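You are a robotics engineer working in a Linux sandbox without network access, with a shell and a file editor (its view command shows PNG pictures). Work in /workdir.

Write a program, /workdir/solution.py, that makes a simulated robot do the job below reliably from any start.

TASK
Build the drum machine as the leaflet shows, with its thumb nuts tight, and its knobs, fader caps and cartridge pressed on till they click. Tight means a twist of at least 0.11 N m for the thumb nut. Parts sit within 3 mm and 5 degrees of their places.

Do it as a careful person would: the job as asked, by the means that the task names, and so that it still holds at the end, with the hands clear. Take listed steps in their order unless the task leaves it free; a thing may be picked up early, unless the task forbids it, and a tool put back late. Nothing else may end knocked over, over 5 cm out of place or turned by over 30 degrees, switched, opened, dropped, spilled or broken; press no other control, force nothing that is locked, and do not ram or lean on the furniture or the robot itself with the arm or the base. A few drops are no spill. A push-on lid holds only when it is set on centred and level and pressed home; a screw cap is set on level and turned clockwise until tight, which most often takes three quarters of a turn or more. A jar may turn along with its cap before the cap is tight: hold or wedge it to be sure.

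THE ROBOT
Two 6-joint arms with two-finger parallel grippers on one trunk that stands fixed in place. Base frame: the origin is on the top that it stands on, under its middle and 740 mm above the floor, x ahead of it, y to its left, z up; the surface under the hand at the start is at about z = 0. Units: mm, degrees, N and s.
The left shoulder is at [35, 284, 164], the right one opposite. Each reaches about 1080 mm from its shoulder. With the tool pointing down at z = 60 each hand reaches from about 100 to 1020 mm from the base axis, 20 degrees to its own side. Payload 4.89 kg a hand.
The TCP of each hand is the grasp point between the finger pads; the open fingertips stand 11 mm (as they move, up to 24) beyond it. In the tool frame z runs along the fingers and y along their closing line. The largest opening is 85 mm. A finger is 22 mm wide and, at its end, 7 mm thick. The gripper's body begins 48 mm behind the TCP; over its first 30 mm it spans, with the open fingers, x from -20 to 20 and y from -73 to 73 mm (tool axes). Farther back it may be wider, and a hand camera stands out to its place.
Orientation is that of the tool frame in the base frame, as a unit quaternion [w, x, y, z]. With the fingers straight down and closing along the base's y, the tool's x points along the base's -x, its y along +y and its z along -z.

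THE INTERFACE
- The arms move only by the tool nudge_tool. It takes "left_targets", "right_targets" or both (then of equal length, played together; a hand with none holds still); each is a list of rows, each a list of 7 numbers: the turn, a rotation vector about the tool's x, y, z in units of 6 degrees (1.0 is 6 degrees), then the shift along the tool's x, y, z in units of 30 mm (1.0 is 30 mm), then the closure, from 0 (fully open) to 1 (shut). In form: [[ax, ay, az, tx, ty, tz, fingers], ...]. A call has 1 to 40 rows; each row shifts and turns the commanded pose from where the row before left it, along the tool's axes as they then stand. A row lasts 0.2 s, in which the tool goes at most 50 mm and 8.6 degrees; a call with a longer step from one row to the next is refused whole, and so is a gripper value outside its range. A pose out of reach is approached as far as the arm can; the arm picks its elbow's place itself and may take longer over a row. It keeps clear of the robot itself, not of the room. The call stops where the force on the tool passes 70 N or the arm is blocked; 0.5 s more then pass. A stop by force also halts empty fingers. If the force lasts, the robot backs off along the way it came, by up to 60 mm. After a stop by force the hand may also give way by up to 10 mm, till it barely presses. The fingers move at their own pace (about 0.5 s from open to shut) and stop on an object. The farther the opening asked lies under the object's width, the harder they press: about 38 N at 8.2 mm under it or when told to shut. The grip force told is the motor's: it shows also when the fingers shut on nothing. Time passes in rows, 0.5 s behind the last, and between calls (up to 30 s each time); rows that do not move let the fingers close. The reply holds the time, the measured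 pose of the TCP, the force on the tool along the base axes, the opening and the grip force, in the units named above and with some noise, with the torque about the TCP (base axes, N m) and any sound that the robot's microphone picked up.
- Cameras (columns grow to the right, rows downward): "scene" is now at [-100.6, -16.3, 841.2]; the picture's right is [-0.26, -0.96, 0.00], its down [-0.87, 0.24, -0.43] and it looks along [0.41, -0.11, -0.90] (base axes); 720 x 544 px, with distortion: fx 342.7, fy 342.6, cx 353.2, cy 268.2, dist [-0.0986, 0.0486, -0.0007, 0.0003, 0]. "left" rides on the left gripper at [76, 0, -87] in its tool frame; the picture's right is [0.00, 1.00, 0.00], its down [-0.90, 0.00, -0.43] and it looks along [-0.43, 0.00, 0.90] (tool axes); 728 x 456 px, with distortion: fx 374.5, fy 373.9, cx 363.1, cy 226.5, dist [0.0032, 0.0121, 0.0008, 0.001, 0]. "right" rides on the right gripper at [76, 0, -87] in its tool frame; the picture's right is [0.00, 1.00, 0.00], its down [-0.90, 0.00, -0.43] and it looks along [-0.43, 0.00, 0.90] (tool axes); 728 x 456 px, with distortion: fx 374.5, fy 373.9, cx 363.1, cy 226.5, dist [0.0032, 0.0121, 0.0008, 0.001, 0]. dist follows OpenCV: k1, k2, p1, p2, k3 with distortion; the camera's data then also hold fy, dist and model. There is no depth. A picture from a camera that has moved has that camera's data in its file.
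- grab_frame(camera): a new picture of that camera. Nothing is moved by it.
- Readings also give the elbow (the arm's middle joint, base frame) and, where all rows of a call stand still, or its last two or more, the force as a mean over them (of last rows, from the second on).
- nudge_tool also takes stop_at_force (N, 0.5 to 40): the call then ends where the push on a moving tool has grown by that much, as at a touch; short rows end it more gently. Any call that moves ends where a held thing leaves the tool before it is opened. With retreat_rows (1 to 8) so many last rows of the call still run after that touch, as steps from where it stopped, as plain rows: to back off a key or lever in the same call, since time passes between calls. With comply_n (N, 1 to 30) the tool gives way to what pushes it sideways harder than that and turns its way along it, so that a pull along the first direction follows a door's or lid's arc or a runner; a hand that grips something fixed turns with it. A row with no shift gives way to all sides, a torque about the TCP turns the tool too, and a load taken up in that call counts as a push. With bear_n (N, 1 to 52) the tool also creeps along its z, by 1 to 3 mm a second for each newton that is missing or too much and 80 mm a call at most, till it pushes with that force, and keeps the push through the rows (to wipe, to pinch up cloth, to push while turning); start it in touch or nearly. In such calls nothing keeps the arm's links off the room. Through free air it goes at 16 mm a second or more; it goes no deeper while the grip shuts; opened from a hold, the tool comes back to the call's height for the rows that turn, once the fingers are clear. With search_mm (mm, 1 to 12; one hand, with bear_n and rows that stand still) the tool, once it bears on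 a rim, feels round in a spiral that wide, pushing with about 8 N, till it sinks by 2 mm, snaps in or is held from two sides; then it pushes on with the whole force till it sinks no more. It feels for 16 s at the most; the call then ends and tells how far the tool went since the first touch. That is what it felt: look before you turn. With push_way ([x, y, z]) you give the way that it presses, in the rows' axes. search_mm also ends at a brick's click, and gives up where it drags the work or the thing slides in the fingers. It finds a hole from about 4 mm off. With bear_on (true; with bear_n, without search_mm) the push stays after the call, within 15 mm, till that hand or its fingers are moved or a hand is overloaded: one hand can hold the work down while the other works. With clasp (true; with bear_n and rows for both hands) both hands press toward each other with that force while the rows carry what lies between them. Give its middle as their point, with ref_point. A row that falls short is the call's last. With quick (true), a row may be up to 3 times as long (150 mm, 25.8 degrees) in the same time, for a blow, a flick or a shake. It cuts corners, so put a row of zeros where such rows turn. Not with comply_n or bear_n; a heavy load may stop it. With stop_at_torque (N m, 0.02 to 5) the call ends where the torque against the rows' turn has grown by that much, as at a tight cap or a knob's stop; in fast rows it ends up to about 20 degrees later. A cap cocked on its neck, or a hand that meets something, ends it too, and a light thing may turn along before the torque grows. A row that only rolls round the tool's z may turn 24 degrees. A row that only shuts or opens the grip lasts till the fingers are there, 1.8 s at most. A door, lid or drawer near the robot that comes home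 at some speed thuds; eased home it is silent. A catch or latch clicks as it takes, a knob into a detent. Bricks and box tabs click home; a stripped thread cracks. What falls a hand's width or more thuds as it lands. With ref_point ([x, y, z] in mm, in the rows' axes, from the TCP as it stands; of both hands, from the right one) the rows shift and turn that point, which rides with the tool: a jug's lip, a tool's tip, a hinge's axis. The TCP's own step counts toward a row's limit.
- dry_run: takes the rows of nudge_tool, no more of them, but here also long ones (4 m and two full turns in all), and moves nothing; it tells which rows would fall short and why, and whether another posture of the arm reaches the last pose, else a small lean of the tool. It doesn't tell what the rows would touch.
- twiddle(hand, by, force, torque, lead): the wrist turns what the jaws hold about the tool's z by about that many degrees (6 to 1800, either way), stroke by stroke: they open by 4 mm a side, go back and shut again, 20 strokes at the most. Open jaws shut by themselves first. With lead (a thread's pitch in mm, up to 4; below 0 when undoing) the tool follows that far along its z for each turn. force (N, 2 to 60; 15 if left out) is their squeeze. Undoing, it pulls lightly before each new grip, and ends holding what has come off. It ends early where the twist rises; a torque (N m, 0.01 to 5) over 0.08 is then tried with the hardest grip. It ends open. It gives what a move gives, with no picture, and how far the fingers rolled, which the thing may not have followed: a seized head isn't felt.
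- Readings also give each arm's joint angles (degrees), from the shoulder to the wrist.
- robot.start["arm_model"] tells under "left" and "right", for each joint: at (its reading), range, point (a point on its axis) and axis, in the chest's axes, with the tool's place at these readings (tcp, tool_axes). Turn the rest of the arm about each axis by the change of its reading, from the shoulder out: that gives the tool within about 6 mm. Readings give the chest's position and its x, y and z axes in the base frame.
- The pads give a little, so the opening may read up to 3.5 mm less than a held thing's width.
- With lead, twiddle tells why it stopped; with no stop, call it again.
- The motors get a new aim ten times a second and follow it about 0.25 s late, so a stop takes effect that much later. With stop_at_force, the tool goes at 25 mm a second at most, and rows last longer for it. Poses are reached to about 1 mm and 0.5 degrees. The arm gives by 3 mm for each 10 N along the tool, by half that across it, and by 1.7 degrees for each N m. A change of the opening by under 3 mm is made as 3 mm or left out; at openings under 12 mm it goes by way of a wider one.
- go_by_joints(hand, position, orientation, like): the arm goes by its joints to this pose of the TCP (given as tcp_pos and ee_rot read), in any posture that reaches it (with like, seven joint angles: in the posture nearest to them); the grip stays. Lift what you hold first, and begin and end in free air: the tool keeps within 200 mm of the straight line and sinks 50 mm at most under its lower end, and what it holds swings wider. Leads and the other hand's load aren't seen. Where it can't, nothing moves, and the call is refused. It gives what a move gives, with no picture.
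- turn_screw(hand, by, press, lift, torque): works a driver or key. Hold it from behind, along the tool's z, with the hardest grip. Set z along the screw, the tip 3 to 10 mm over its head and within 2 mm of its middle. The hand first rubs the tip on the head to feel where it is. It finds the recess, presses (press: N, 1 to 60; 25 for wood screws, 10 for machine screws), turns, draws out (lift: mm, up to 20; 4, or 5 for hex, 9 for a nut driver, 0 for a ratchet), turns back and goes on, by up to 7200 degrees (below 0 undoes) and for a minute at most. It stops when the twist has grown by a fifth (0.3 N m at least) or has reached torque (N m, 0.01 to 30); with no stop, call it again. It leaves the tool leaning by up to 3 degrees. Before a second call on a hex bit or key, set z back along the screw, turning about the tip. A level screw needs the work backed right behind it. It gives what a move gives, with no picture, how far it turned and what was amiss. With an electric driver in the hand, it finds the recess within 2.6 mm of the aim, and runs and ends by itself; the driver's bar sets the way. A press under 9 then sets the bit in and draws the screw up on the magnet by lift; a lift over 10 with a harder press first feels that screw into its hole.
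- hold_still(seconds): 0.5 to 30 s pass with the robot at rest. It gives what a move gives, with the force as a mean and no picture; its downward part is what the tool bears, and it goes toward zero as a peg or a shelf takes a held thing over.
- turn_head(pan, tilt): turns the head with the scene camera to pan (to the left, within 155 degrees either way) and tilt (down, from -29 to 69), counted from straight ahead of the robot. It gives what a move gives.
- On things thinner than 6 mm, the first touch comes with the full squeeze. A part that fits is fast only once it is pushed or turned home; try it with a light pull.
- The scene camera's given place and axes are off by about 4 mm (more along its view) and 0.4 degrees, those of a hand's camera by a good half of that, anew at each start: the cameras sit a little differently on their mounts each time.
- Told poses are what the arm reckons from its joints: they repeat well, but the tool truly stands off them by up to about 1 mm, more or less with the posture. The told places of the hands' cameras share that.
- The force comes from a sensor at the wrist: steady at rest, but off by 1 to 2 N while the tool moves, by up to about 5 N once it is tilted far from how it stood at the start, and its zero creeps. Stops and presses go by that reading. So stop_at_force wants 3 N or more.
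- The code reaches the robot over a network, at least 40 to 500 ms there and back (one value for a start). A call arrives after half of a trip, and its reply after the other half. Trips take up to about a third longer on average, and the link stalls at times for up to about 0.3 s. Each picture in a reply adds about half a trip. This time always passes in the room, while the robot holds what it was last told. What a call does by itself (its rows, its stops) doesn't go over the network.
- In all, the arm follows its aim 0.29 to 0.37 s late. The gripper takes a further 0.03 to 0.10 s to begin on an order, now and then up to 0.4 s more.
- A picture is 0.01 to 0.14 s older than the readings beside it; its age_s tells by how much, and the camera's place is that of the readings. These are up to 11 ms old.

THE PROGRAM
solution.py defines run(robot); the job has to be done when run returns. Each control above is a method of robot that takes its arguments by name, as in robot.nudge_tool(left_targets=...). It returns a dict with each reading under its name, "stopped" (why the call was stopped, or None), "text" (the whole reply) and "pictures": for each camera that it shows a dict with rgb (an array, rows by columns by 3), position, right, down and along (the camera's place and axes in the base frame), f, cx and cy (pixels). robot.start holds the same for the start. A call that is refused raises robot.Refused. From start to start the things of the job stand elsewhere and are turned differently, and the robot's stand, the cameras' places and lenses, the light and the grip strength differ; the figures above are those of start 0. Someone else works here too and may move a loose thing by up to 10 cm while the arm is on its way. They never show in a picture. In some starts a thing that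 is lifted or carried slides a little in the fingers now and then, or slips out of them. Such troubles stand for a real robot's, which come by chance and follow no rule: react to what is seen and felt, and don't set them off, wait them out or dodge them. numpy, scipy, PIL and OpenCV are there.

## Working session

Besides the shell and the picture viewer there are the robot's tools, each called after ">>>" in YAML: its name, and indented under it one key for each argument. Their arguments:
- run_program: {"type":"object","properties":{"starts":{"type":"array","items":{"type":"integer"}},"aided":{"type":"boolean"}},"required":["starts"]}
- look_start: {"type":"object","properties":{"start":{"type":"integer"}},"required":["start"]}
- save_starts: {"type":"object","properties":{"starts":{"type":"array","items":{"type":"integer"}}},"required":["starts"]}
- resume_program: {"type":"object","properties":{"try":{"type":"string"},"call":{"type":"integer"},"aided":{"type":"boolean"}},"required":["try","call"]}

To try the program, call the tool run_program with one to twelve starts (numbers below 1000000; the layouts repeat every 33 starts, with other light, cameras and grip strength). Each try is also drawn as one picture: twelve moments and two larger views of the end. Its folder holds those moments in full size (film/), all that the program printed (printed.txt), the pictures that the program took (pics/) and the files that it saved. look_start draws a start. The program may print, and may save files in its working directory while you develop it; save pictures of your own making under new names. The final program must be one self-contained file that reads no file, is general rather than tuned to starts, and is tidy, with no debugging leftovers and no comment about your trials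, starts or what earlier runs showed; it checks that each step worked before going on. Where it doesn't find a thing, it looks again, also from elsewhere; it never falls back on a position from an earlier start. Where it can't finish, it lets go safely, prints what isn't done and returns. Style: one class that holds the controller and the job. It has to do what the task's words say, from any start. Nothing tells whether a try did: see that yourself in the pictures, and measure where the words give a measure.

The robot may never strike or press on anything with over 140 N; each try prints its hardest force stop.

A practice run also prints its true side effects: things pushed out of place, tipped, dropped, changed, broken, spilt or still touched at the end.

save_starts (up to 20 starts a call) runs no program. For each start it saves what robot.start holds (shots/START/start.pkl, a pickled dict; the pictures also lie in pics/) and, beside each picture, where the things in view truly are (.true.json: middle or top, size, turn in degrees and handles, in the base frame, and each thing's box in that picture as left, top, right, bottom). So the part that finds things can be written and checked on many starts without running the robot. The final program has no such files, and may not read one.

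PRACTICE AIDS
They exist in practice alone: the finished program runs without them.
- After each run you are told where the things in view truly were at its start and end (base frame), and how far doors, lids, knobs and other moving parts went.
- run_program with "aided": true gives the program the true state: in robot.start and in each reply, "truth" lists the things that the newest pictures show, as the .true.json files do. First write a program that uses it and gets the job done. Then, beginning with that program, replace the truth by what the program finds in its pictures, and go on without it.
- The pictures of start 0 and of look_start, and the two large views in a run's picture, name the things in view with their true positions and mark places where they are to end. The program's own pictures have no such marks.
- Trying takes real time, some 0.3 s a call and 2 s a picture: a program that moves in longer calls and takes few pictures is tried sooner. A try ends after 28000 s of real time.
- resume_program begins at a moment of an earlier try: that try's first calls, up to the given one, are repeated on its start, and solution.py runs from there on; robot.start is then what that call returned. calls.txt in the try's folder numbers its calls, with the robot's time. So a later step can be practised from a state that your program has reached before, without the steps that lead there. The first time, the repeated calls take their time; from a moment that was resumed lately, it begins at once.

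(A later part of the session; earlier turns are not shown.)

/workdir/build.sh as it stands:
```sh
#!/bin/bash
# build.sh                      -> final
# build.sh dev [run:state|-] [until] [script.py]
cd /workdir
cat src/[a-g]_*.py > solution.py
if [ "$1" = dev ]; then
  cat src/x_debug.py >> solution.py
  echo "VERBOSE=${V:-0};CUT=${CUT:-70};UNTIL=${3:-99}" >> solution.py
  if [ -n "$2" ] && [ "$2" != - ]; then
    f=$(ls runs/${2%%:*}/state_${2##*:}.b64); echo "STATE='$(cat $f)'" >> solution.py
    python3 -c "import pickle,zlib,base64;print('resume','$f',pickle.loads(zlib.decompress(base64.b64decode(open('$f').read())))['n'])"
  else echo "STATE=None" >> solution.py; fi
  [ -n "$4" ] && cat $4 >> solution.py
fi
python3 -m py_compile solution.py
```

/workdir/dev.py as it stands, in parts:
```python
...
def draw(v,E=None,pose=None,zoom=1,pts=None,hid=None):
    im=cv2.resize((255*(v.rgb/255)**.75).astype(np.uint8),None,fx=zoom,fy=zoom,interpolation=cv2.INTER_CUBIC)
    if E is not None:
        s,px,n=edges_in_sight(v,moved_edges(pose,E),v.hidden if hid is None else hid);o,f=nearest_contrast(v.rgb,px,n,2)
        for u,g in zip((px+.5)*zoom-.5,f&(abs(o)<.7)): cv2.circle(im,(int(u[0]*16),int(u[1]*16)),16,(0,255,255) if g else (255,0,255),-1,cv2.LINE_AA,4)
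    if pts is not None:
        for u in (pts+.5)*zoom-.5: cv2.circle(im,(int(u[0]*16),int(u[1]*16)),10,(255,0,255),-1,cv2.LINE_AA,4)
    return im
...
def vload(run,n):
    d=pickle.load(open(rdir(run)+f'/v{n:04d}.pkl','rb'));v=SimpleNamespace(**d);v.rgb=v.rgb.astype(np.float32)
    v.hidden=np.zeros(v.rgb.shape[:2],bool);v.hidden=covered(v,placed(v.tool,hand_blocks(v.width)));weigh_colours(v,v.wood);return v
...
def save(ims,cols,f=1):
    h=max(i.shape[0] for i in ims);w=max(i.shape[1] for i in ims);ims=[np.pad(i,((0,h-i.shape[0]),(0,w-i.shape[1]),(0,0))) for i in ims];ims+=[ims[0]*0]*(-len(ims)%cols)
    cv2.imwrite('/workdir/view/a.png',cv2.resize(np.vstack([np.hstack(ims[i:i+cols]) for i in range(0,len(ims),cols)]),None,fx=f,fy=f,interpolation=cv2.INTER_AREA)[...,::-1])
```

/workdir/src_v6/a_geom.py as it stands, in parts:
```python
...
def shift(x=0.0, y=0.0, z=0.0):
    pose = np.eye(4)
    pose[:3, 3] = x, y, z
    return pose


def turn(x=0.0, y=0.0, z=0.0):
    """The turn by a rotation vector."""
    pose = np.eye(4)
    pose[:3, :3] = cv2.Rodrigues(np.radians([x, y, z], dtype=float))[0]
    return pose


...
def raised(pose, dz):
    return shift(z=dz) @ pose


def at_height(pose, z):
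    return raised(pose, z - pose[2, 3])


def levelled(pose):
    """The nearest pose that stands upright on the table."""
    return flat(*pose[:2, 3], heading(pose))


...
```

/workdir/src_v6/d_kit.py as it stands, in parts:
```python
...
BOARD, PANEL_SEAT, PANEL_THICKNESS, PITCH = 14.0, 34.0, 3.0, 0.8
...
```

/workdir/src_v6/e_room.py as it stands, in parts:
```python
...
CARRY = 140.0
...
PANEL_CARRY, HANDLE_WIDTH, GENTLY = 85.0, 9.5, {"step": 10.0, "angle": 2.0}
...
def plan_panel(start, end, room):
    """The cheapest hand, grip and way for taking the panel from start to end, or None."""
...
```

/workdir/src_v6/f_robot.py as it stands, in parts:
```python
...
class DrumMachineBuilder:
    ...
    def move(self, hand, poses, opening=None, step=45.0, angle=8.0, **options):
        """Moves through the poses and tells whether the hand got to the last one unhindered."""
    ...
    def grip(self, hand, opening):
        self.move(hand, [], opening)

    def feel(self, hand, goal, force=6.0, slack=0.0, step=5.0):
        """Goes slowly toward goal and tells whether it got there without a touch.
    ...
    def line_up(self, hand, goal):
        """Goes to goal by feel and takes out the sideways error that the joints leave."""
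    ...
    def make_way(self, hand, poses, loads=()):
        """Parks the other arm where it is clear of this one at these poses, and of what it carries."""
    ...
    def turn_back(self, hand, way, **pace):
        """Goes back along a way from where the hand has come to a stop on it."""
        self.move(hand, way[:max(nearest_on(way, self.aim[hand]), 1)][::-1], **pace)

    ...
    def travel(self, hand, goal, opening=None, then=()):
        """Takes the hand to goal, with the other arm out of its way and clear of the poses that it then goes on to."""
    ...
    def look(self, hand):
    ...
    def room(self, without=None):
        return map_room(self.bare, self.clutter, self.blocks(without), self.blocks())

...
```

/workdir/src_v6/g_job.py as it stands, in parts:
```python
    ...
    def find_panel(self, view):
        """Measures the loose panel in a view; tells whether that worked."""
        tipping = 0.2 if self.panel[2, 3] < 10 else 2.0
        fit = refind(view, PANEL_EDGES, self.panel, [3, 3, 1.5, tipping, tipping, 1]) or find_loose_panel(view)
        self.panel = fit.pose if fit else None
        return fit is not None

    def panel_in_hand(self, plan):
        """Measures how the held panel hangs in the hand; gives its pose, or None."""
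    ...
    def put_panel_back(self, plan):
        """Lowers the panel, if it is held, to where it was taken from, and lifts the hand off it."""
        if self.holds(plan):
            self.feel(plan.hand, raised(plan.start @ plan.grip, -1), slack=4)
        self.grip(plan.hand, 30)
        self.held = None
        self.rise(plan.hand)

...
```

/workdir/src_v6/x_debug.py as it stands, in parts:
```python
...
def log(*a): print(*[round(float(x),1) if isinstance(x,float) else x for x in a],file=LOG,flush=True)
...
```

```bash
cd /workdir && cat > e11.py <<'E'
def script(s):
    plan=plan_panel(s.panel, raised(s.case, PANEL_SEAT), s.room(without=s.panel));hand=plan.hand
    pick0,hang0=plan.pick.copy(),plan.grip.copy();sg=np.sign(pick0[1,3]);home=levelled(s.panel)
    for y in YS:
        d=shift(y=sg*(y-22));plan.pick,plan.grip=d@pick0,d@hang0
        log('!Y',y)
        s.travel(hand, at_height(s.panel @ plan.pick, CARRY), 30, [pose @ plan.grip for pose in plan.way]);s.find_panel(s.look(hand))
        plan.start=levelled(s.panel)
        s.make_way(hand, [pose @ plan.grip for pose in plan.way], map(panel_body, plan.way))
        s.line_up(hand, raised(plan.start @ plan.pick, 6));s.grip(hand, 15);s.feel(hand, raised(s.aim[hand], -12), 4, slack=8);s.grip(hand, 0);s.held=plan
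        log('!grip force',s.reading[hand+'_gripper_force'])
        s.move(hand, [raised(s.aim[hand], 25), plan.way[0] @ plan.grip], **GENTLY)
        ok=s.panel_in_hand(plan) is not None
        way=[raised(p,40) for p in plan.way]
        for k in range(4):
            if not ok: break
            w=way if k%2==0 else way[::-1]
            s.move(hand,[p@plan.grip for p in w],**GENTLY)
            ok=s.panel_in_hand(plan) is not None
        if not ok: s.turn_back(hand,[p@plan.grip for p in way],**GENTLY)
        plan.start=home
        s.put_panel_back(plan);s.panel=home
YS=(25,27,20,23)
E
./build.sh dev 040_start119:09 10 e11.py
```

```text
resume runs/040_start119/state_09.b64 205
```

>>> resume_program:
  try: "040_start119"
  call: 205

```text
start 119: the program ran to its end; ended at 537 s after 25 calls; force stops 0; side effects: none; picture: runs/042_start119/film.png
truly, at the start (base frame, mm): drum machine case middle [313.0, -200.0, 25.0], turned -90.0 degrees; red pad middle [349.0, 168.0, 15.0], turned -136.0 degrees; red pad middle [187.0, -91.0, 15.0], turned -11.0 degrees; yellow pad middle [235.0, 9.0, 15.0], turned -10.0 degrees; yellow pad middle [45.0, 204.0, 15.0], turned -84.0 degrees; green pad middle [605.0, 106.0, 15.0], turned 162.0 degrees; green pad middle [474.0, -219.0, 15.0], turned -138.0 degrees; blue pad middle [249.0, 124.0, 15.0], turned -52.0 degrees; blue pad middle [165.0, 64.0, 15.0], turned 39.0 degrees; top panel middle [261.0, -564.0, 18.0], turned 92.0 degrees; thumb nut middle [445.0, 92.0, 8.0], turned -57.0 degrees; thumb nut middle [520.0, 179.0, 8.0], turned 144.0 degrees; thumb nut middle [349.0, 38.0, 8.0], turned 24.0 degrees; thumb nut middle [189.0, 0.0, 8.0], turned -13.0 degrees; red knob middle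 [133.0, -37.0, 9.0], turned -25.0 degrees; yellow knob middle [140.0, -217.0, 9.0], turned -158.0 degrees
truly, at the end (base frame, mm): drum machine case middle [313.0, -200.0, 25.0], turned -90.0 degrees; red pad middle [302.0, -108.0, 29.0], turned 180.0 degrees; red pad middle [258.0, -108.0, 29.0], turned 0.0 degrees; yellow pad middle [302.0, -152.0, 29.0], turned 0.0 degrees; yellow pad middle [258.0, -152.0, 29.0], turned -90.0 degrees; green pad middle [303.0, -196.0, 29.0], turned 180.0 degrees; green pad middle [257.0, -196.0, 31.0], turned -90.0 degrees; blue pad middle [302.0, -240.0, 29.0], turned -90.0 degrees; blue pad middle [258.0, -240.0, 29.0], turned 0.0 degrees; top panel middle [204.0, -309.0, 52.0], turned -23.0 degrees; thumb nut middle [445.0, 92.0, 8.0], turned -57.0 degrees; thumb nut middle [520.0, 179.0, 8.0], turned 144.0 degrees; thumb nut middle [349.0, 38.0, 8.0], turned 24.0 degrees; thumb nut middle [189.0, 0.0, 8.0], turned -13.0 degrees; red knob middle [133.0, -37.0, 9.0], turned -25.0 degrees; yellow knob middle [69.0, -209.0, 9.0], turned -135.0 degrees
CRASH
```

```bash
cd /workdir && grep -E '!|panel in' runs/042_start119/log.txt | cut -c1-150 | head -70
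```

```text
!Y 25
!grip force 34.9
  panel in hand #218 (array([132.6, -24. ,  27.7,  -4. ,   0. , -88.7]), array([ 363.4,   -8.2,   85.6,    0.2,    0.3, -177.2])) []
  panel in hand #222 (array([132.8, -23.9,  27.6,  -4.7,   0.9, -86.6]), array([  1.5,   3.7, 122.4,  -1. ,  -0.8,  -2. ])) []
  !#225 nudge l  [342.2, -372.6, 152.7] F [0.7, 0.3, 0.0] w 0.0 stopped in row 26 (left hand): the held thing left the tool; the commanded pose is now
  !LOST #226 0.0 [ 342.2 -372.6  152.7   -4.4    0.9    6.2]
  panel in hand #226 None []
!Y 27
  !CRASH Traceback (most recent call last):
```

```bash
cd /workdir && sed -n 14,30p runs/042_start119/log.txt | cut -c1-250; tail -8 runs/042_start119/calls.txt | cut -c1-200
```

```text
   .217 nudge l  [321.6, -430.1, 112.5] F [-0.1, 0.1, -4.2] w 10.2  
   .218 look l
  panel in hand #218 (array([132.6, -24. ,  27.7,  -4. ,   0. , -88.7]), array([ 363.4,   -8.2,   85.6,    0.2,    0.3, -177.2])) []
   .219 nudge l  [442.6, -280.8, 152.2] F [-0.2, 0.0, -2.9] w 10.2  
   .220 nudge l  [449.7, -353.4, 152.0] F [0.3, -0.5, -3.2] w 10.2  
   .221 nudge l  [287.9, -333.4, 152.2] F [-0.4, -0.3, -3.2] w 10.2  
   .222 look l
  panel in hand #222 (array([132.8, -23.9,  27.6,  -4.7,   0.9, -86.6]), array([  1.5,   3.7, 122.4,  -1. ,  -0.8,  -2. ])) []
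   .223 nudge l  [456.8, -347.9, 153.0] F [0.1, -0.6, -1.6] w 9.6  
   .224 nudge l  [433.7, -275.9, 152.8] F [1.1, -0.6, -0.9] w 9.3  
  !#225 nudge l  [342.2, -372.6, 152.7] F [0.7, 0.3, 0.0] w 0.0 stopped in row 26 (left hand): the held thing left the tool; the commanded pose is now the measured one 
   .226 look l
  !LOST #226 0.0 [ 342.2 -372.6  152.7   -4.4    0.9    6.2]
  panel in hand #226 None []
   .227 nudge l  [319.7, -429.1, 152.5] F [0.5, 0.1, 0.2] w 0.0  
   .228 nudge l  [319.7, -429.1, 152.6] F [0.4, 0.4, 0.1] w 30.1  
!Y 27
223 515.4 s nudge_tool
224 524.3 s nudge_tool
225 530.1 s nudge_tool
226 530.4 s grab_frame
227 533.9 s nudge_tool
228 535.5 s nudge_tool
229 536.8 s nudge_tool
230 537.0 s grab_frame
```

View /workdir/runs/042_start119/film.png

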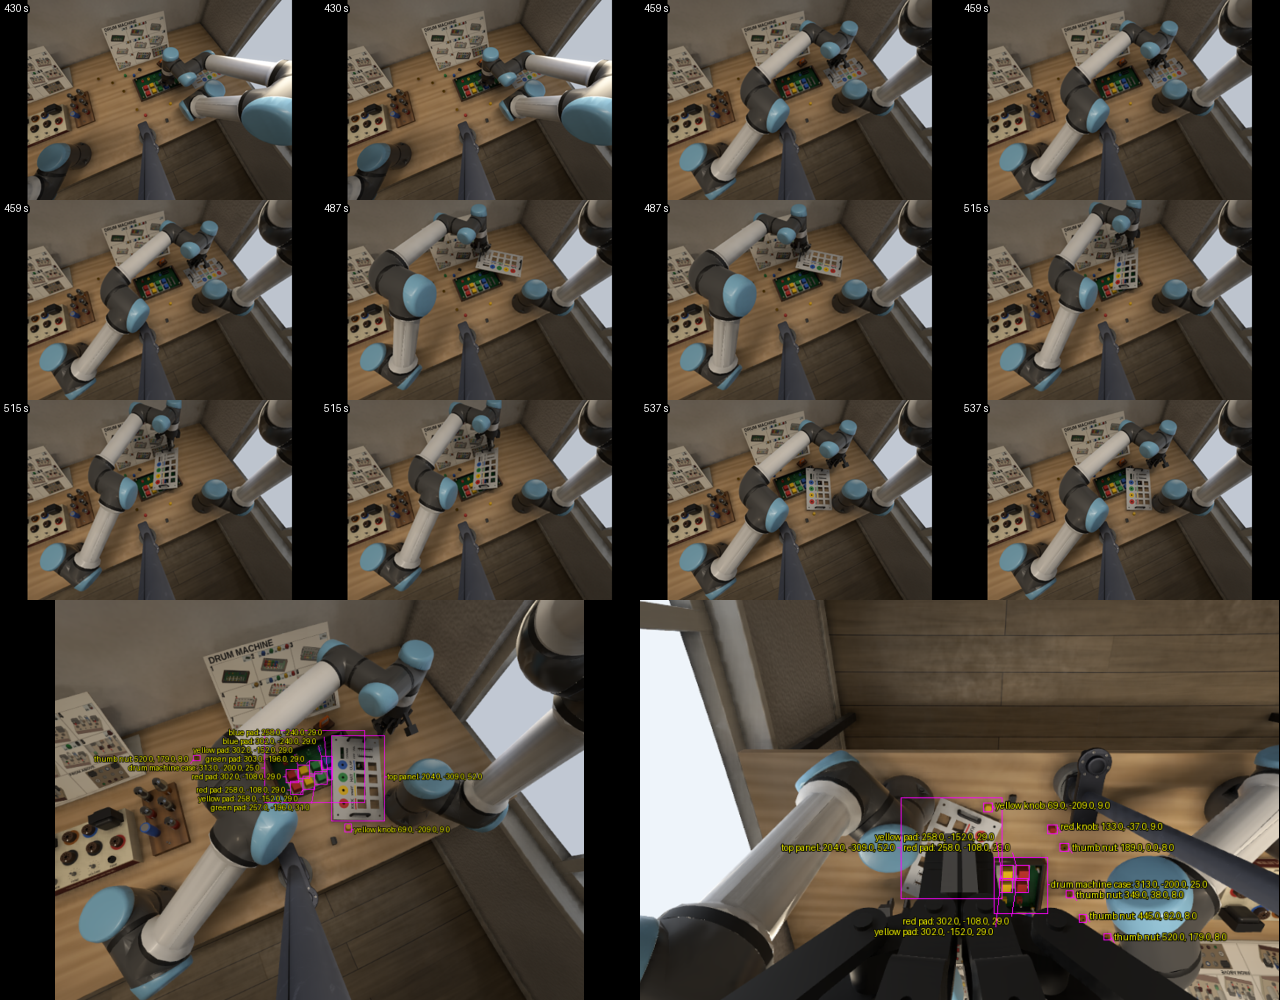

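```bash
cd /workdir && for r in 024_start0 024_start1 024_start12 024_start2 025_start4 025_start5 025_start6 025_start7 025_start8 025_start9; do echo "## $r"; sed -n '/== 9 panel/,/== 10/p' runs/$r/log.txt | grep -B2 'panel in hand' | grep -v -e look -e '^--' | sed -e 's/array//g' -e 's/  */ /g' | cut -c1-100 | head -6; done; ls runs | tr '\n' ' ' | cut -c1-900; cat e4.py
```

```text
## 024_start0
 .219 nudge l [292.9, -386.2, 103.4] F [0.3, 0.3, -3.5] w 8.1 
 panel in hand #220 (([131.1, -21.3, 33.6, -0.8, -0. , -89.5]), ([ 231. , -253.8, 67.8, -0.2, -0.9, 
## 024_start1
 .227 nudge r [411.8, -463.9, 104.3] F [-0.5, 1.1, -3.2] w 8.1 
 panel in hand #228 (([131.4, 21.8, 34.5, 1.1, 0.3, 89.3]), ([308.6, 6.1, 67.6, 0.3, -1.1, 115.1])) 
 .229 nudge r [319.0, -361.9, 105.3] F [-0.3, 0.8, -3.0] w 8.1 
 panel in hand #230 (([131.6, 22.1, 34.5, 1.6, 1.2, 88.7]), ([ 1.5, -2.1, 69.5, 0.8, -0.5, 0.9])) [(
 .235 nudge r {'stop_at_force': 6.08} [319.5, -360.7, 68.0] F [-0.4, 1.4, -2.0] w 8.1 stopped in row
 panel in hand #236 (([131.5, 22.1, 34.4, 1.5, 1.2, 88.8]), ([-0.3, -0.5, 33.8, 0. , -0. , 0.2])) [(
## 024_start12
 .268 nudge r [299.8, -707.4, 104.5] F [-0.2, 0.0, -3.6] w 7.9 
 panel in hand #269 (([-131.5, -22.2, 34.2, -1.1, -0.2, 89.4]), ([ 369.5, -103.6, 68.9, -0.3, 1.2, -
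 .271 nudge r [297.5, -286.7, 106.0] F [-0.4, -0.9, -3.9] w 7.9 
 panel in hand #272 (([-131.6, -22.3, 34.1, -1.4, -0.3, 89.1]), ([-1. , 0.6, 72.3, -0.3, 0.1, 0.2]))
 .274 nudge r {'stop_at_force': 6.06} [297.7, -286.8, 68.0] F [-1.1, -1.7, -2.8] w 7.9 stopped in ro
 panel in hand #275 (([-131.6, -22.4, 34.1, -1.5, -0.6, 88.9]), ([-0.7, 0.4, 34.4, -0.3, 0.1, -0. ])
## 024_start2
 .254 nudge r [401.0, -637.2, 103.8] F [0.3, 0.4, -4.0] w 7.9 
 panel in hand #255 (([131.5, -22.7, 33.8, 1.3, 0.2, 90.9]), ([376.9, -17.8, 67.2, 0.1, -1.2, 47.1])
 .256 nudge r [304.5, -290.3, 104.5] F [0.0, -0.1, -2.7] w 8.5 
 panel in hand #257 (([131.9, -23.4, 33.6, 2.9, -1. , 92.6]), ([ 2.5, 2.6, 67.1, -1.6, -1.5, -1.5]))
 .261 nudge r {'stop_at_force': 6.12} [304.1, -289.7, 68.0] F [0.1, 0.6, -2.4] w 8.5 stopped in row 
 panel in hand #262 (([131.8, -23.3, 33.6, 2.9, -1.2, 92.7]), ([ 0.5, 0.3, 34.5, -0.2, -0.1, -0.3]))
## 025_start4
 .204 nudge r [426.4, -564.3, 103.9] F [-0.1, 0.2, -4.0] w 8.0 
 panel in hand #205 (([-130.8, -22.3, 33.4, -1.5, -0.1, 88.7]), ([ 303.2, -15.4, 66.5, -0. , 1.7, -1
 .206 nudge r [289.2, -118.2, 104.8] F [0.4, 0.6, -2.8] w 8.4 
 panel in hand #207 None [([322.0, -248.0, 78.0], -87.0, 5)]
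 .240 nudge r [425.2, -571.9, 103.3] F [0.2, 0.6, -3.9] w 8.0 
 panel in hand #241 (([-130.8, -22.7, 33.3, -1.6, -0.3, 88.7]), ([ 337.7, -93.3, 65.3, -0.3, 1.8, -1
## 025_start5
 .205 nudge r [447.3, -650.5, 103.7] F [0.2, -0.1, -4.1] w 7.9 
 panel in hand #206 (([131.4, 22.6, 33.9, 1.2, -0.1, 89.4]), ([358.8, -2.1, 66.9, 0.2, -1.4, 83.8]))
 .207 nudge r [341.0, -430.7, 104.9] F [0.4, -0.3, -4.2] w 7.9 
 panel in hand #208 (([131.7, 23. , 33.7, 1.9, 0.7, 88.6]), ([ 1.1, -2.7, 69.2, 0.9, -0.9, 0.8])) [(
 .213 nudge r {'stop_at_force': 6.08} [342.3, -430.1, 68.2] F [-0.1, 0.4, -2.7] w 7.9 stopped in row
 panel in hand #214 (([131.7, 22.7, 33.6, 2. , 0.5, 88.5]), ([-0.1, -0.5, 34.6, -0. , -0.1, 0.2])) [
## 025_start6
 .203 nudge r [350.1, -385.5, 103.9] F [0.4, 0.0, -3.8] w 8.0 
 panel in hand #204 (([-130.9, 22.6, 33.5, -1.3, 0.3, 91.2]), ([370.4, -59.3, 66.6, 0.1, 1.5, -31. ]
 .205 nudge r [332.5, 15.4, 104.1] F [0.7, -0.3, -3.1] w 8.0 
 panel in hand #206 (([-130.9, 22.6, 33.5, -1.5, 0.3, 91.5]), ([-0.1, -2.2, 69.7, -0.5, 0.4, -0.4]))
 .209 nudge r {'stop_at_force': 6.06} [333.2, 15.9, 67.8] F [0.4, 0.0, -2.7] w 8.0 stopped in row 7 
 panel in hand #210 (([-130.9, 22.8, 33.4, -1.6, 0.7, 91.6]), ([-0.1, -0.3, 34.2, 0. , -0.1, 0. ])) 
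## 025_start7
 .206 nudge r [350.8, -481.6, 103.4] F [0.4, 0.2, -4.0] w 8.1 
 panel in hand #207 (([-131. , -22.2, 33.2, -1.1, 0.2, 88.8]), ([347.1, 109.5, 66.1, 0.2, 1.5, 25.3]
 .208 nudge r [304.6, -110.0, 104.1] F [0.6, -0.5, -3.4] w 8.4 
 panel in hand #209 (([-131.2, -22.7, 33.2, -2.2, -0.4, 87.4]), ([-1.3, 3. , 67.8, -0.2, 1.1, 1.8]))
 .214 nudge r {'stop_at_force': 6.09} [305.5, -109.7, 67.7] F [0.7, 0.3, -3.3] w 8.4 stopped in row 
 panel in hand #215 (([-131.2, -22.3, 32.8, -2.3, -0.4, 87.4]), ([-0.5, 0.3, 34.1, -0. , 0.1, 0.3]))
## 025_start8
 .201 nudge r [424.6, -587.5, 103.1] F [0.2, 0.3, -3.2] w 8.2 
 panel in hand #202 (([-130. , -22.1, 32.8, -0.7, -0.1, 89.3]), ([ 356.9, -17. , 66.4, -0.3, 0.7, -1
 .204 nudge r [289.3, -68.5, 103.6] F [0.0, -0.1, -3.6] w 8.2 
 panel in hand #205 (([-130.1, -21.7, 32.2, -1.3, -0.1, 88.5]), ([-1.1, 0. , 68.4, 0. , 0.7, 0.7])) 
 .211 nudge r {'stop_at_force': 6.05} [291.8, -68.4, 67.5] F [0.4, 0.2, -3.2] w 8.2 stopped in row 7
 panel in hand #212 (([-130.2, -21.8, 32. , -1.3, -0.2, 88.7]), ([-0.6, 1.1, 33.9, 0. , 0.1, -0. ]))
## 025_start9
 .207 nudge r [407.5, -478.6, 104.8] F [-0.4, 0.9, -4.2] w 7.9 
 panel in hand #208 (([-131.4, -21.7, 34. , -1.7, 0.4, 88.6]), ([349.1, -9.8, 66.9, 0.3, 1.7, -58.4]
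 .209 nudge r [304.6, -82.7, 105.1] F [0.0, 1.0, -3.4] w 8.8 
 panel in hand #210 None [([331.0, -212.0, 79.0], -88.0, 5)]
 .227 nudge r [416.1, -469.6, 103.8] F [-0.7, 0.5, -3.5] w 7.9 
 panel in hand #228 (([-131.4, -21.9, 33.5, -1.5, 0.5, 88.7]), ([355.3, 15. , 65.8, 0.4, 2. , -48.7]
002_start1 004_start3 005_start3 006_start3 007_start3 008_start3 009_start3 010_start3 011_start0 011_start12 012_start10 012_start19 012_start24 012_start27 012_start31 012_start5 013_start3 014_start3 015_start3 016_start3 017_start3 018_start3 019_start3 020_start3 021_start3 022_start3 023_start3 024_start0 024_start1 024_start12 024_start2 025_start10 025_start11 025_start4 025_start5 025_start6 025_start7 025_start8 025_start9 026_start4 027_start4 028_start0 028_start1 028_start10 028_start11 028_start12 028_start17 028_start4 028_start6 029_start17 030_start17 031_start17 032_start13 032_start14 032_start15 032_start16 032_start18 032_start19 032_start20 032_start21 033_start13 033_start22 033_start23 033_start24 033_start25 033_start26 033_start27 033_start28 034_start14 034_start25 034_start27 034_start9 035_start29 035_start3 035_start30 035_start31 036_start3 037_start23 037

def script(s):
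    h='right'
    s.calibrate(h)
    def meas(plan,tag):
        view=s.look(h);best=None
        for t in (0,3,6,9,13):
            for y in (0,-4,4):
                g=plan.g0
                piv=shift(*g[:3,3]);T=inverse(g)@piv@turn(y=-t*np.sign(g[0,3]),z=y)@inverse(piv)
                f=refind(view,PANEL_EDGES,view.tool@T,[3,3,3,2,2,2])
                if f and (best is None or f.count>best.count): best=f
            if best and best.share>.8: break
        tr=[(t['yaw'],t['tilt']) for t in s.robot.last.get('truth',[]) if 'panel' in t['name']]
        print('   ',tag,None if best is None else tsix(inverse(best.pose)@view.tool),tr,'w',s.width(h),'gf',s.reading[h+'_gripper_force'])
        return best
    for gy,deep,step in ((22,1,8),(22,1,25),(20,1,25),(22,2,25),(24,1,25),(22,0,8)):
        plan=plan_panel(s.panel,raised(s.case,PANEL_SEAT),s.room(without=s.panel))
        g=plan.grip=plan.grip.copy();g[1,3]=np.sign(g[1,3])*gy
        s.travel(h,at_height(s.panel@g,CARRY),30);s.find_panel(s.look(h))
        start=levelled(s.panel)
        s.move(h,[at_height(start@g,CARRY-15)]);s.line_up(h,start@g)
        if deep:
            s.grip(h,15);s.feel(h,raised(s.aim[h],-12),4,slack=10)
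            if deep==2: s.move(h,[raised(s.aim[h],2)])
        s.grip(h,0)
        plan.g0=inverse(start)@s.tool(h);g=g.copy();g[2,3]=plan.g0[2,3]
        print(gy,deep,step,tsix(plan.g0))
        way=[at_height(p,230)@g for p in plan.way]
        s.move(h,[raised(s.aim[h],12),way[0]],step=10.,angle=2.);meas(plan,'up')
        s.move(h,way,step=step,angle=step/5);meas(plan,'there')
        s.move(h,way[::-1],step=step,angle=step/5);f=meas(plan,'back')
        g2=g if f is None else inverse(f.pose)@s.tool(h)
        s.move(h,[raised(start,40)@g2],step=10.,angle=2.)
        s.move(h,[raised(start@g2,2)],step=5.);s.grip(h,30);s.rise(h)
        s.travel(h,at_height(start@g,CARRY),30);s.find_panel(s.look(h))
```

```bash
cd /workdir && cat runs/026_start4/printed.txt runs/027_start4/printed.txt | cut -c1-150; cat > s1.py <<'E'
from dev import *
v=vload('040_start119',259);w=vload('040_start119',275)
ims=[cv2.resize(draw(u)[110:230,330:420],None,fx=6,fy=6,interpolation=cv2.INTER_CUBIC) for u in (v,w)]
ims=[(255*(i/255)**.6).astype(np.uint8) for i in ims]
save(ims,2)
E
python3 s1.py; python3 -c "import mujoco" 
```

```text
22 0 25 [-130.9  -21.9   33.6   -0.    -0.    90. ]
    up [-130.9  -22.2   33.8   -1.7   -0.1   88.6] [(166.0, 2)] w 8.0 gf 27.5
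    there None [(-82.0, 23)] w 9.7 gf 28.0
    back None [(171.0, 21)] w 10.8 gf 28.3
CRASH
22 1 8 [-130.5  -22.2   27.4    0.    -0.    89.8]
    up [-131.8  -22.6   27.8   -4.3   -0.3   88.3] [(166.0, 5)] w 10.4 gf 28.1
    there [-131.9  -22.2   27.    -4.6   -0.2   87.9] [(-88.0, 4)] w 10.4 gf 27.5
    back [-131.8  -22.6   27.9   -4.3   -0.4   87.6] [(167.0, 4)] w 10.4 gf 27.7
22 1 25 [-130.   -22.    27.4    0.1   -0.1   90.1]
    up [-131.9  -22.7   27.8   -4.3   -0.3   88.3] [(166.0, 5)] w 10.4 gf 27.5
    there [-131.9  -22.7   27.7   -4.5   -0.6   87.3] [(-87.0, 4)] w 10.4 gf 28.0
    back [-131.8  -22.7   27.9   -4.6   -1.1   86.6] [(168.0, 5)] w 10.4 gf 28.0
20 1 25 [-130.6  -20.3   27.5   -0.     0.2   89.9]
    up [-131.8  -21.1   27.8   -4.2   -0.2   88.5] [(167.0, 5)] w 10.4 gf 28.1
    there [-131.8  -21.    27.7   -4.6   -0.6   87.2] [(-88.0, 5)] w 10.4 gf 28.3
    back [-131.7  -21.1   28.    -4.6   -1.3   86.6] [(168.0, 5)] w 10.4 gf 27.8
22 2 25 [-131.6  -21.4   29.3    0.     0.3   89.8]
    up [-131.9  -21.7   29.5   -4.9   -0.3   86.9] [(169.0, 5)] w 10.4 gf 27.7
    there [-132.   -21.2   28.8   -5.5   -1.3   85.8] [(-86.0, 6)] w 10.4 gf 27.8
    back [-132.   -21.8   29.7   -5.3   -2.9   85.7] [(170.0, 6)] w 10.4 gf 28.0
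24 1 25 [-130.5  -23.3   27.5   -0.1    0.4   89.6]
    up [-131.9  -24.    27.9   -4.3   -0.    88.1] [(167.0, 4)] w 10.4 gf 28.1
    there [-132.   -23.5   27.2   -4.8   -0.4   86.9] [(-87.0, 5)] w 10.4 gf 28.3
    back [-131.9  -24.    28.    -4.7   -1.2   86.5] [(169.0, 5)] w 10.4 gf 27.5
22 0 8 [-130.9  -22.1   33.6   -0.1   -0.1   90. ]
    up [-131.2  -22.8   34.    -3.2   -0.4   87.1] [(168.0, 3)] w 8.4 gf 28.2
    there None [(-71.0, 42)] w 10.1 gf 27.9
    back None [(-125.0, 52)] w 8.7 gf 27.6
```

View /workdir/view/a.png

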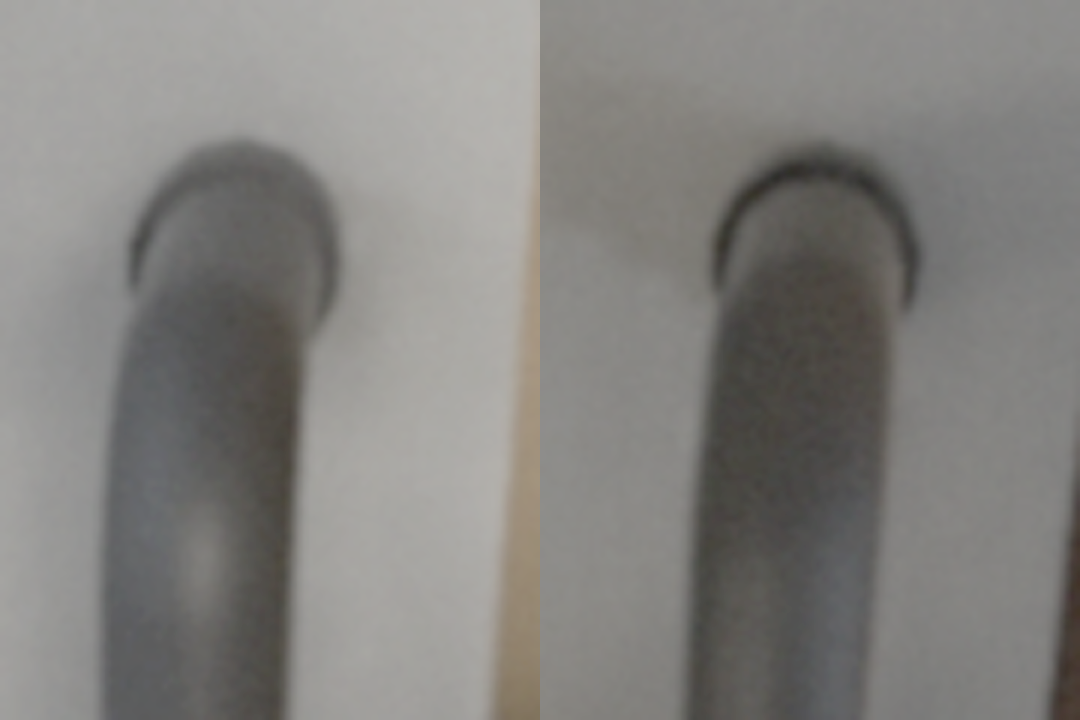

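```bash
cd /workdir && cat > e11.py <<'E'
def script(s):
    plan=plan_panel(s.panel, raised(s.case, PANEL_SEAT), s.room(without=s.panel));hand=plan.hand
    pick0,hang0=plan.pick.copy(),plan.grip.copy();sg=np.sign(pick0[1,3]);home=levelled(s.panel)
    for y,tip in YS:
        d=shift(y=sg*(y-22));plan.pick,plan.grip=d@pick0,d@hang0
        log('!Y',y,tip)
        s.travel(hand, at_height(s.panel @ plan.pick, CARRY), 30, [pose @ plan.grip for pose in plan.way]);s.find_panel(s.look(hand))
        plan.start=levelled(s.panel)
        s.make_way(hand, [pose @ plan.grip for pose in plan.way], map(panel_body, plan.way))
        s.line_up(hand, raised(plan.start @ plan.pick, 6));s.grip(hand, 15);s.feel(hand, raised(s.aim[hand], -12), 4, slack=8);s.grip(hand, 0);s.held=plan
        top=at_height(plan.start,70)@turn(x=-sg*tip)@plan.grip
        s.move(hand, [raised(s.aim[hand], 25), top], **GENTLY)
        ok=s.panel_in_hand(plan) is not None
        for k,a in enumerate((3,4,5,6,7,8,8)):
            if not ok: break
            s.move(hand,[top@turn(z=a),top]*6,step=48.0,angle=8.4)
            ok=s.panel_in_hand(plan) is not None
        plan.start=home
        s.put_panel_back(plan);s.panel=home
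YS=((23,12),(23,20),(23,6),(23,0))
E
./build.sh dev 040_start119:09 10 e11.py
```

```text
resume runs/040_start119/state_09.b64 205
```

>>> resume_program:
  try: "040_start119"
  call: 205

```text
start 119: the program ran to its end; ended at 696 s after 111 calls; force stops 0; side effects: none; picture: runs/043_start119/film.png
truly, at the start (base frame, mm): drum machine case middle [313.0, -200.0, 25.0], turned -90.0 degrees; red pad middle [349.0, 168.0, 15.0], turned -136.0 degrees; red pad middle [187.0, -91.0, 15.0], turned -11.0 degrees; yellow pad middle [235.0, 9.0, 15.0], turned -10.0 degrees; yellow pad middle [45.0, 204.0, 15.0], turned -84.0 degrees; green pad middle [605.0, 106.0, 15.0], turned 162.0 degrees; green pad middle [474.0, -219.0, 15.0], turned -138.0 degrees; blue pad middle [249.0, 124.0, 15.0], turned -52.0 degrees; blue pad middle [165.0, 64.0, 15.0], turned 39.0 degrees; top panel middle [261.0, -564.0, 18.0], turned 92.0 degrees; thumb nut middle [445.0, 92.0, 8.0], turned -57.0 degrees; thumb nut middle [520.0, 179.0, 8.0], turned 144.0 degrees; thumb nut middle [349.0, 38.0, 8.0], turned 24.0 degrees; thumb nut middle [189.0, 0.0, 8.0], turned -13.0 degrees; red knob middle [133.0, -37.0, 9.0], turned -25.0 degrees; yellow knob middle [140.0, -217.0, 9.0], turned -158.0 degrees
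truly, at the end (base frame, mm): drum machine case middle [313.0, -200.0, 25.0], turned -90.0 degrees; red pad middle [302.0, -108.0, 29.0], turned 180.0 degrees; red pad middle [258.0, -108.0, 29.0], turned 0.0 degrees; yellow pad middle [302.0, -152.0, 29.0], turned 0.0 degrees; yellow pad middle [258.0, -152.0, 29.0], turned -90.0 degrees; green pad middle [303.0, -196.0, 29.0], turned 180.0 degrees; green pad middle [258.0, -196.0, 29.0], turned -90.0 degrees; blue pad middle [302.0, -240.0, 29.0], turned -90.0 degrees; blue pad middle [258.0, -240.0, 29.0], turned 0.0 degrees; top panel middle [253.0, -562.0, 18.0], turned 92.0 degrees; thumb nut middle [445.0, 92.0, 8.0], turned -57.0 degrees; thumb nut middle [520.0, 179.0, 8.0], turned 144.0 degrees; thumb nut middle [349.0, 38.0, 8.0], turned 24.0 degrees; thumb nut middle [189.0, 0.0, 8.0], turned -13.0 degrees; red knob middle [133.0, -37.0, 9.0], turned -25.0 degrees; yellow knob middle [140.0, -217.0, 9.0], turned -158.0 degrees
```

```bash
cd /workdir && grep -E '!|panel in' runs/043_start119/log.txt | sed -e 's/array//g' -e 's/  */ /g' | cut -c1-130 | head -70
```

```text
!Y 23 12
 panel in hand #223 (([132.7, -22.7, 27.6, -4.2, -0.1, -88.6]), ([ 364.4, -49.5, 69.7, 12.2, -0.1, -177.3])) []
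 panel in hand #225 (([132.7, -22.7, 27.6, -4.2, 0. , -88.8]), ([ 365. , -49.2, 70.4, 12. , -0. , -177.1])) []
 panel in hand #227 (([132.7, -22.7, 27.6, -4.1, 0.2, -88.9]), ([ 365.1, -48.8, 70.3, 11.8, 0.1, -177. ])) []
 panel in hand #229 (([132.7, -22.8, 27.6, -4.1, 0.4, -89. ]), ([ 364.7, -48.6, 70.3, 11.8, 0.2, -177. ])) []
 panel in hand #231 (([132.7, -22.8, 27.6, -4.1, 0.7, -89.1]), ([ 364.9, -48.7, 69.6, 11.4, -0.1, -177. ])) []
 panel in hand #233 (([132.7, -22.9, 27.7, -4.1, 1. , -89. ]), ([ 365. , -49.1, 69.2, 11.3, 0. , -177. ])) []
 panel in hand #235 (([132.7, -22.9, 27.7, -4.1, 1.3, -89. ]), ([ 364.6, -48.1, 69.2, 10.7, 0. , -176.9])) []
 panel in hand #237 (([132.7, -22.9, 27.7, -4.1, 1.6, -88.9]), ([ 365. , -48.8, 68.9, 10.5, 0.1, -177. ])) []
!Y 23 20
 panel in hand #251 (([132.7, -22.5, 27.6, -4. , 0.3, -89.2]), ([ 364.1, -53.1, 69.3, 19.7, -0. , -176.6])) []
 panel in hand #253 (([132.7, -22.5, 27.6, -3.9, 0.4, -89.5]), ([ 364.3, -52.2, 70.1, 19.8, 0.1, -176.4])) []
 panel in hand #255 (([132.7, -22.6, 27.6, -3.8, 0.6, -89.7]), ([ 364.3, -51.8, 69.5, 19.4, 0. , -176.2])) []
 panel in hand #257 (([132.7, -22.6, 27.6, -3.8, 0.8, -89.9]), ([ 364.8, -51.7, 70.2, 19.5, 0.2, -176. ])) []
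 panel in hand #259 (([132.7, -22.7, 27.6, -3.6, 1. , -90.1]), ([ 364.7, -49.4, 70.8, 19.1, 0.4, -175.4])) []
 panel in hand #261 (([132.6, -22.7, 27.7, -3.6, 1.2, -90.2]), ([ 364.5, -50.5, 70. , 19.1, 0.4, -175.6])) []
 panel in hand #263 (([132.6, -22.7, 27.7, -3.6, 1.5, -90.2]), ([ 364.7, -50.8, 69.2, 18.8, 0. , -175.6])) []
 panel in hand #265 (([132.6, -22.7, 27.7, -3.6, 1.7, -90.2]), ([ 364.4, -50.6, 69.1, 18.5, 0.3, -175.8])) []
!Y 23 6
 panel in hand #279 (([132.6, -21.9, 27.5, -4.1, 0.1, -88.7]), ([ 363.5, -55.1, 70. , 6. , 0.2, -178.2])) []
 panel in hand #281 (([132.6, -21.9, 27.4, -4.2, 0.2, -88.5]), ([ 363.5, -55.6, 70.7, 6.1, 0.2, -178.4])) []
 panel in hand #283 (([132.6, -21.9, 27.5, -4.2, 0.3, -88.3]), ([ 363.5, -56.5, 70.3, 5.7, 0.3, -178.8])) []
 panel in hand #285 (([132.6, -21.9, 27.5, -4.3, 0.4, -88.1]), ([ 363.3, -56.8, 70.3, 5.6, 0.3, -179. ])) []
 panel in hand #287 (([132.6, -21.9, 27.6, -4.4, 0.7, -87.7]), ([ 363.4, -58.2, 69.3, 5.5, 0.1, -179.5])) []
 panel in hand #289 (([132.6, -21.9, 27.7, -4.4, 1.1, -87.5]), ([ 363.2, -58.2, 69.9, 5.2, 0.1, -179.4])) []
 panel in hand #291 (([132.6, -22. , 27.8, -4.5, 1.5, -87.3]), ([ 362.6, -58.8, 69. , 4.7, 0. , -179.8])) []
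 panel in hand #293 (([132.6, -22. , 27.9, -4.5, 2. , -87.2]), ([ 362.7, -59.2, 68.7, 4.4, -0. , -180. ])) []
!Y 23 0
 panel in hand #304 (([132.6, -22.2, 27.7, -4.1, -0. , -88.4]), ([ 362.2, -55.7, 70.5, 0.1, 0.3, -177.5])) []
 panel in hand #306 (([132.6, -22.2, 27.7, -4.2, 0. , -88. ]), ([ 362.1, -56.5, 69.9, 0. , 0. , -177.8])) []
 panel in hand #308 (([132.6, -22.2, 27.7, -4.4, 0.2, -87. ]), ([ 361.6, -58.3, 69.8, -0. , 0.1, -179. ])) []
 panel in hand #310 (([132.6, -22.2, 27.7, -4.5, 0.4, -86.5]), ([ 361.7, -59.7, 69.5, -0.4, -0.1, -179.6])) []
 panel in hand #312 None []
```

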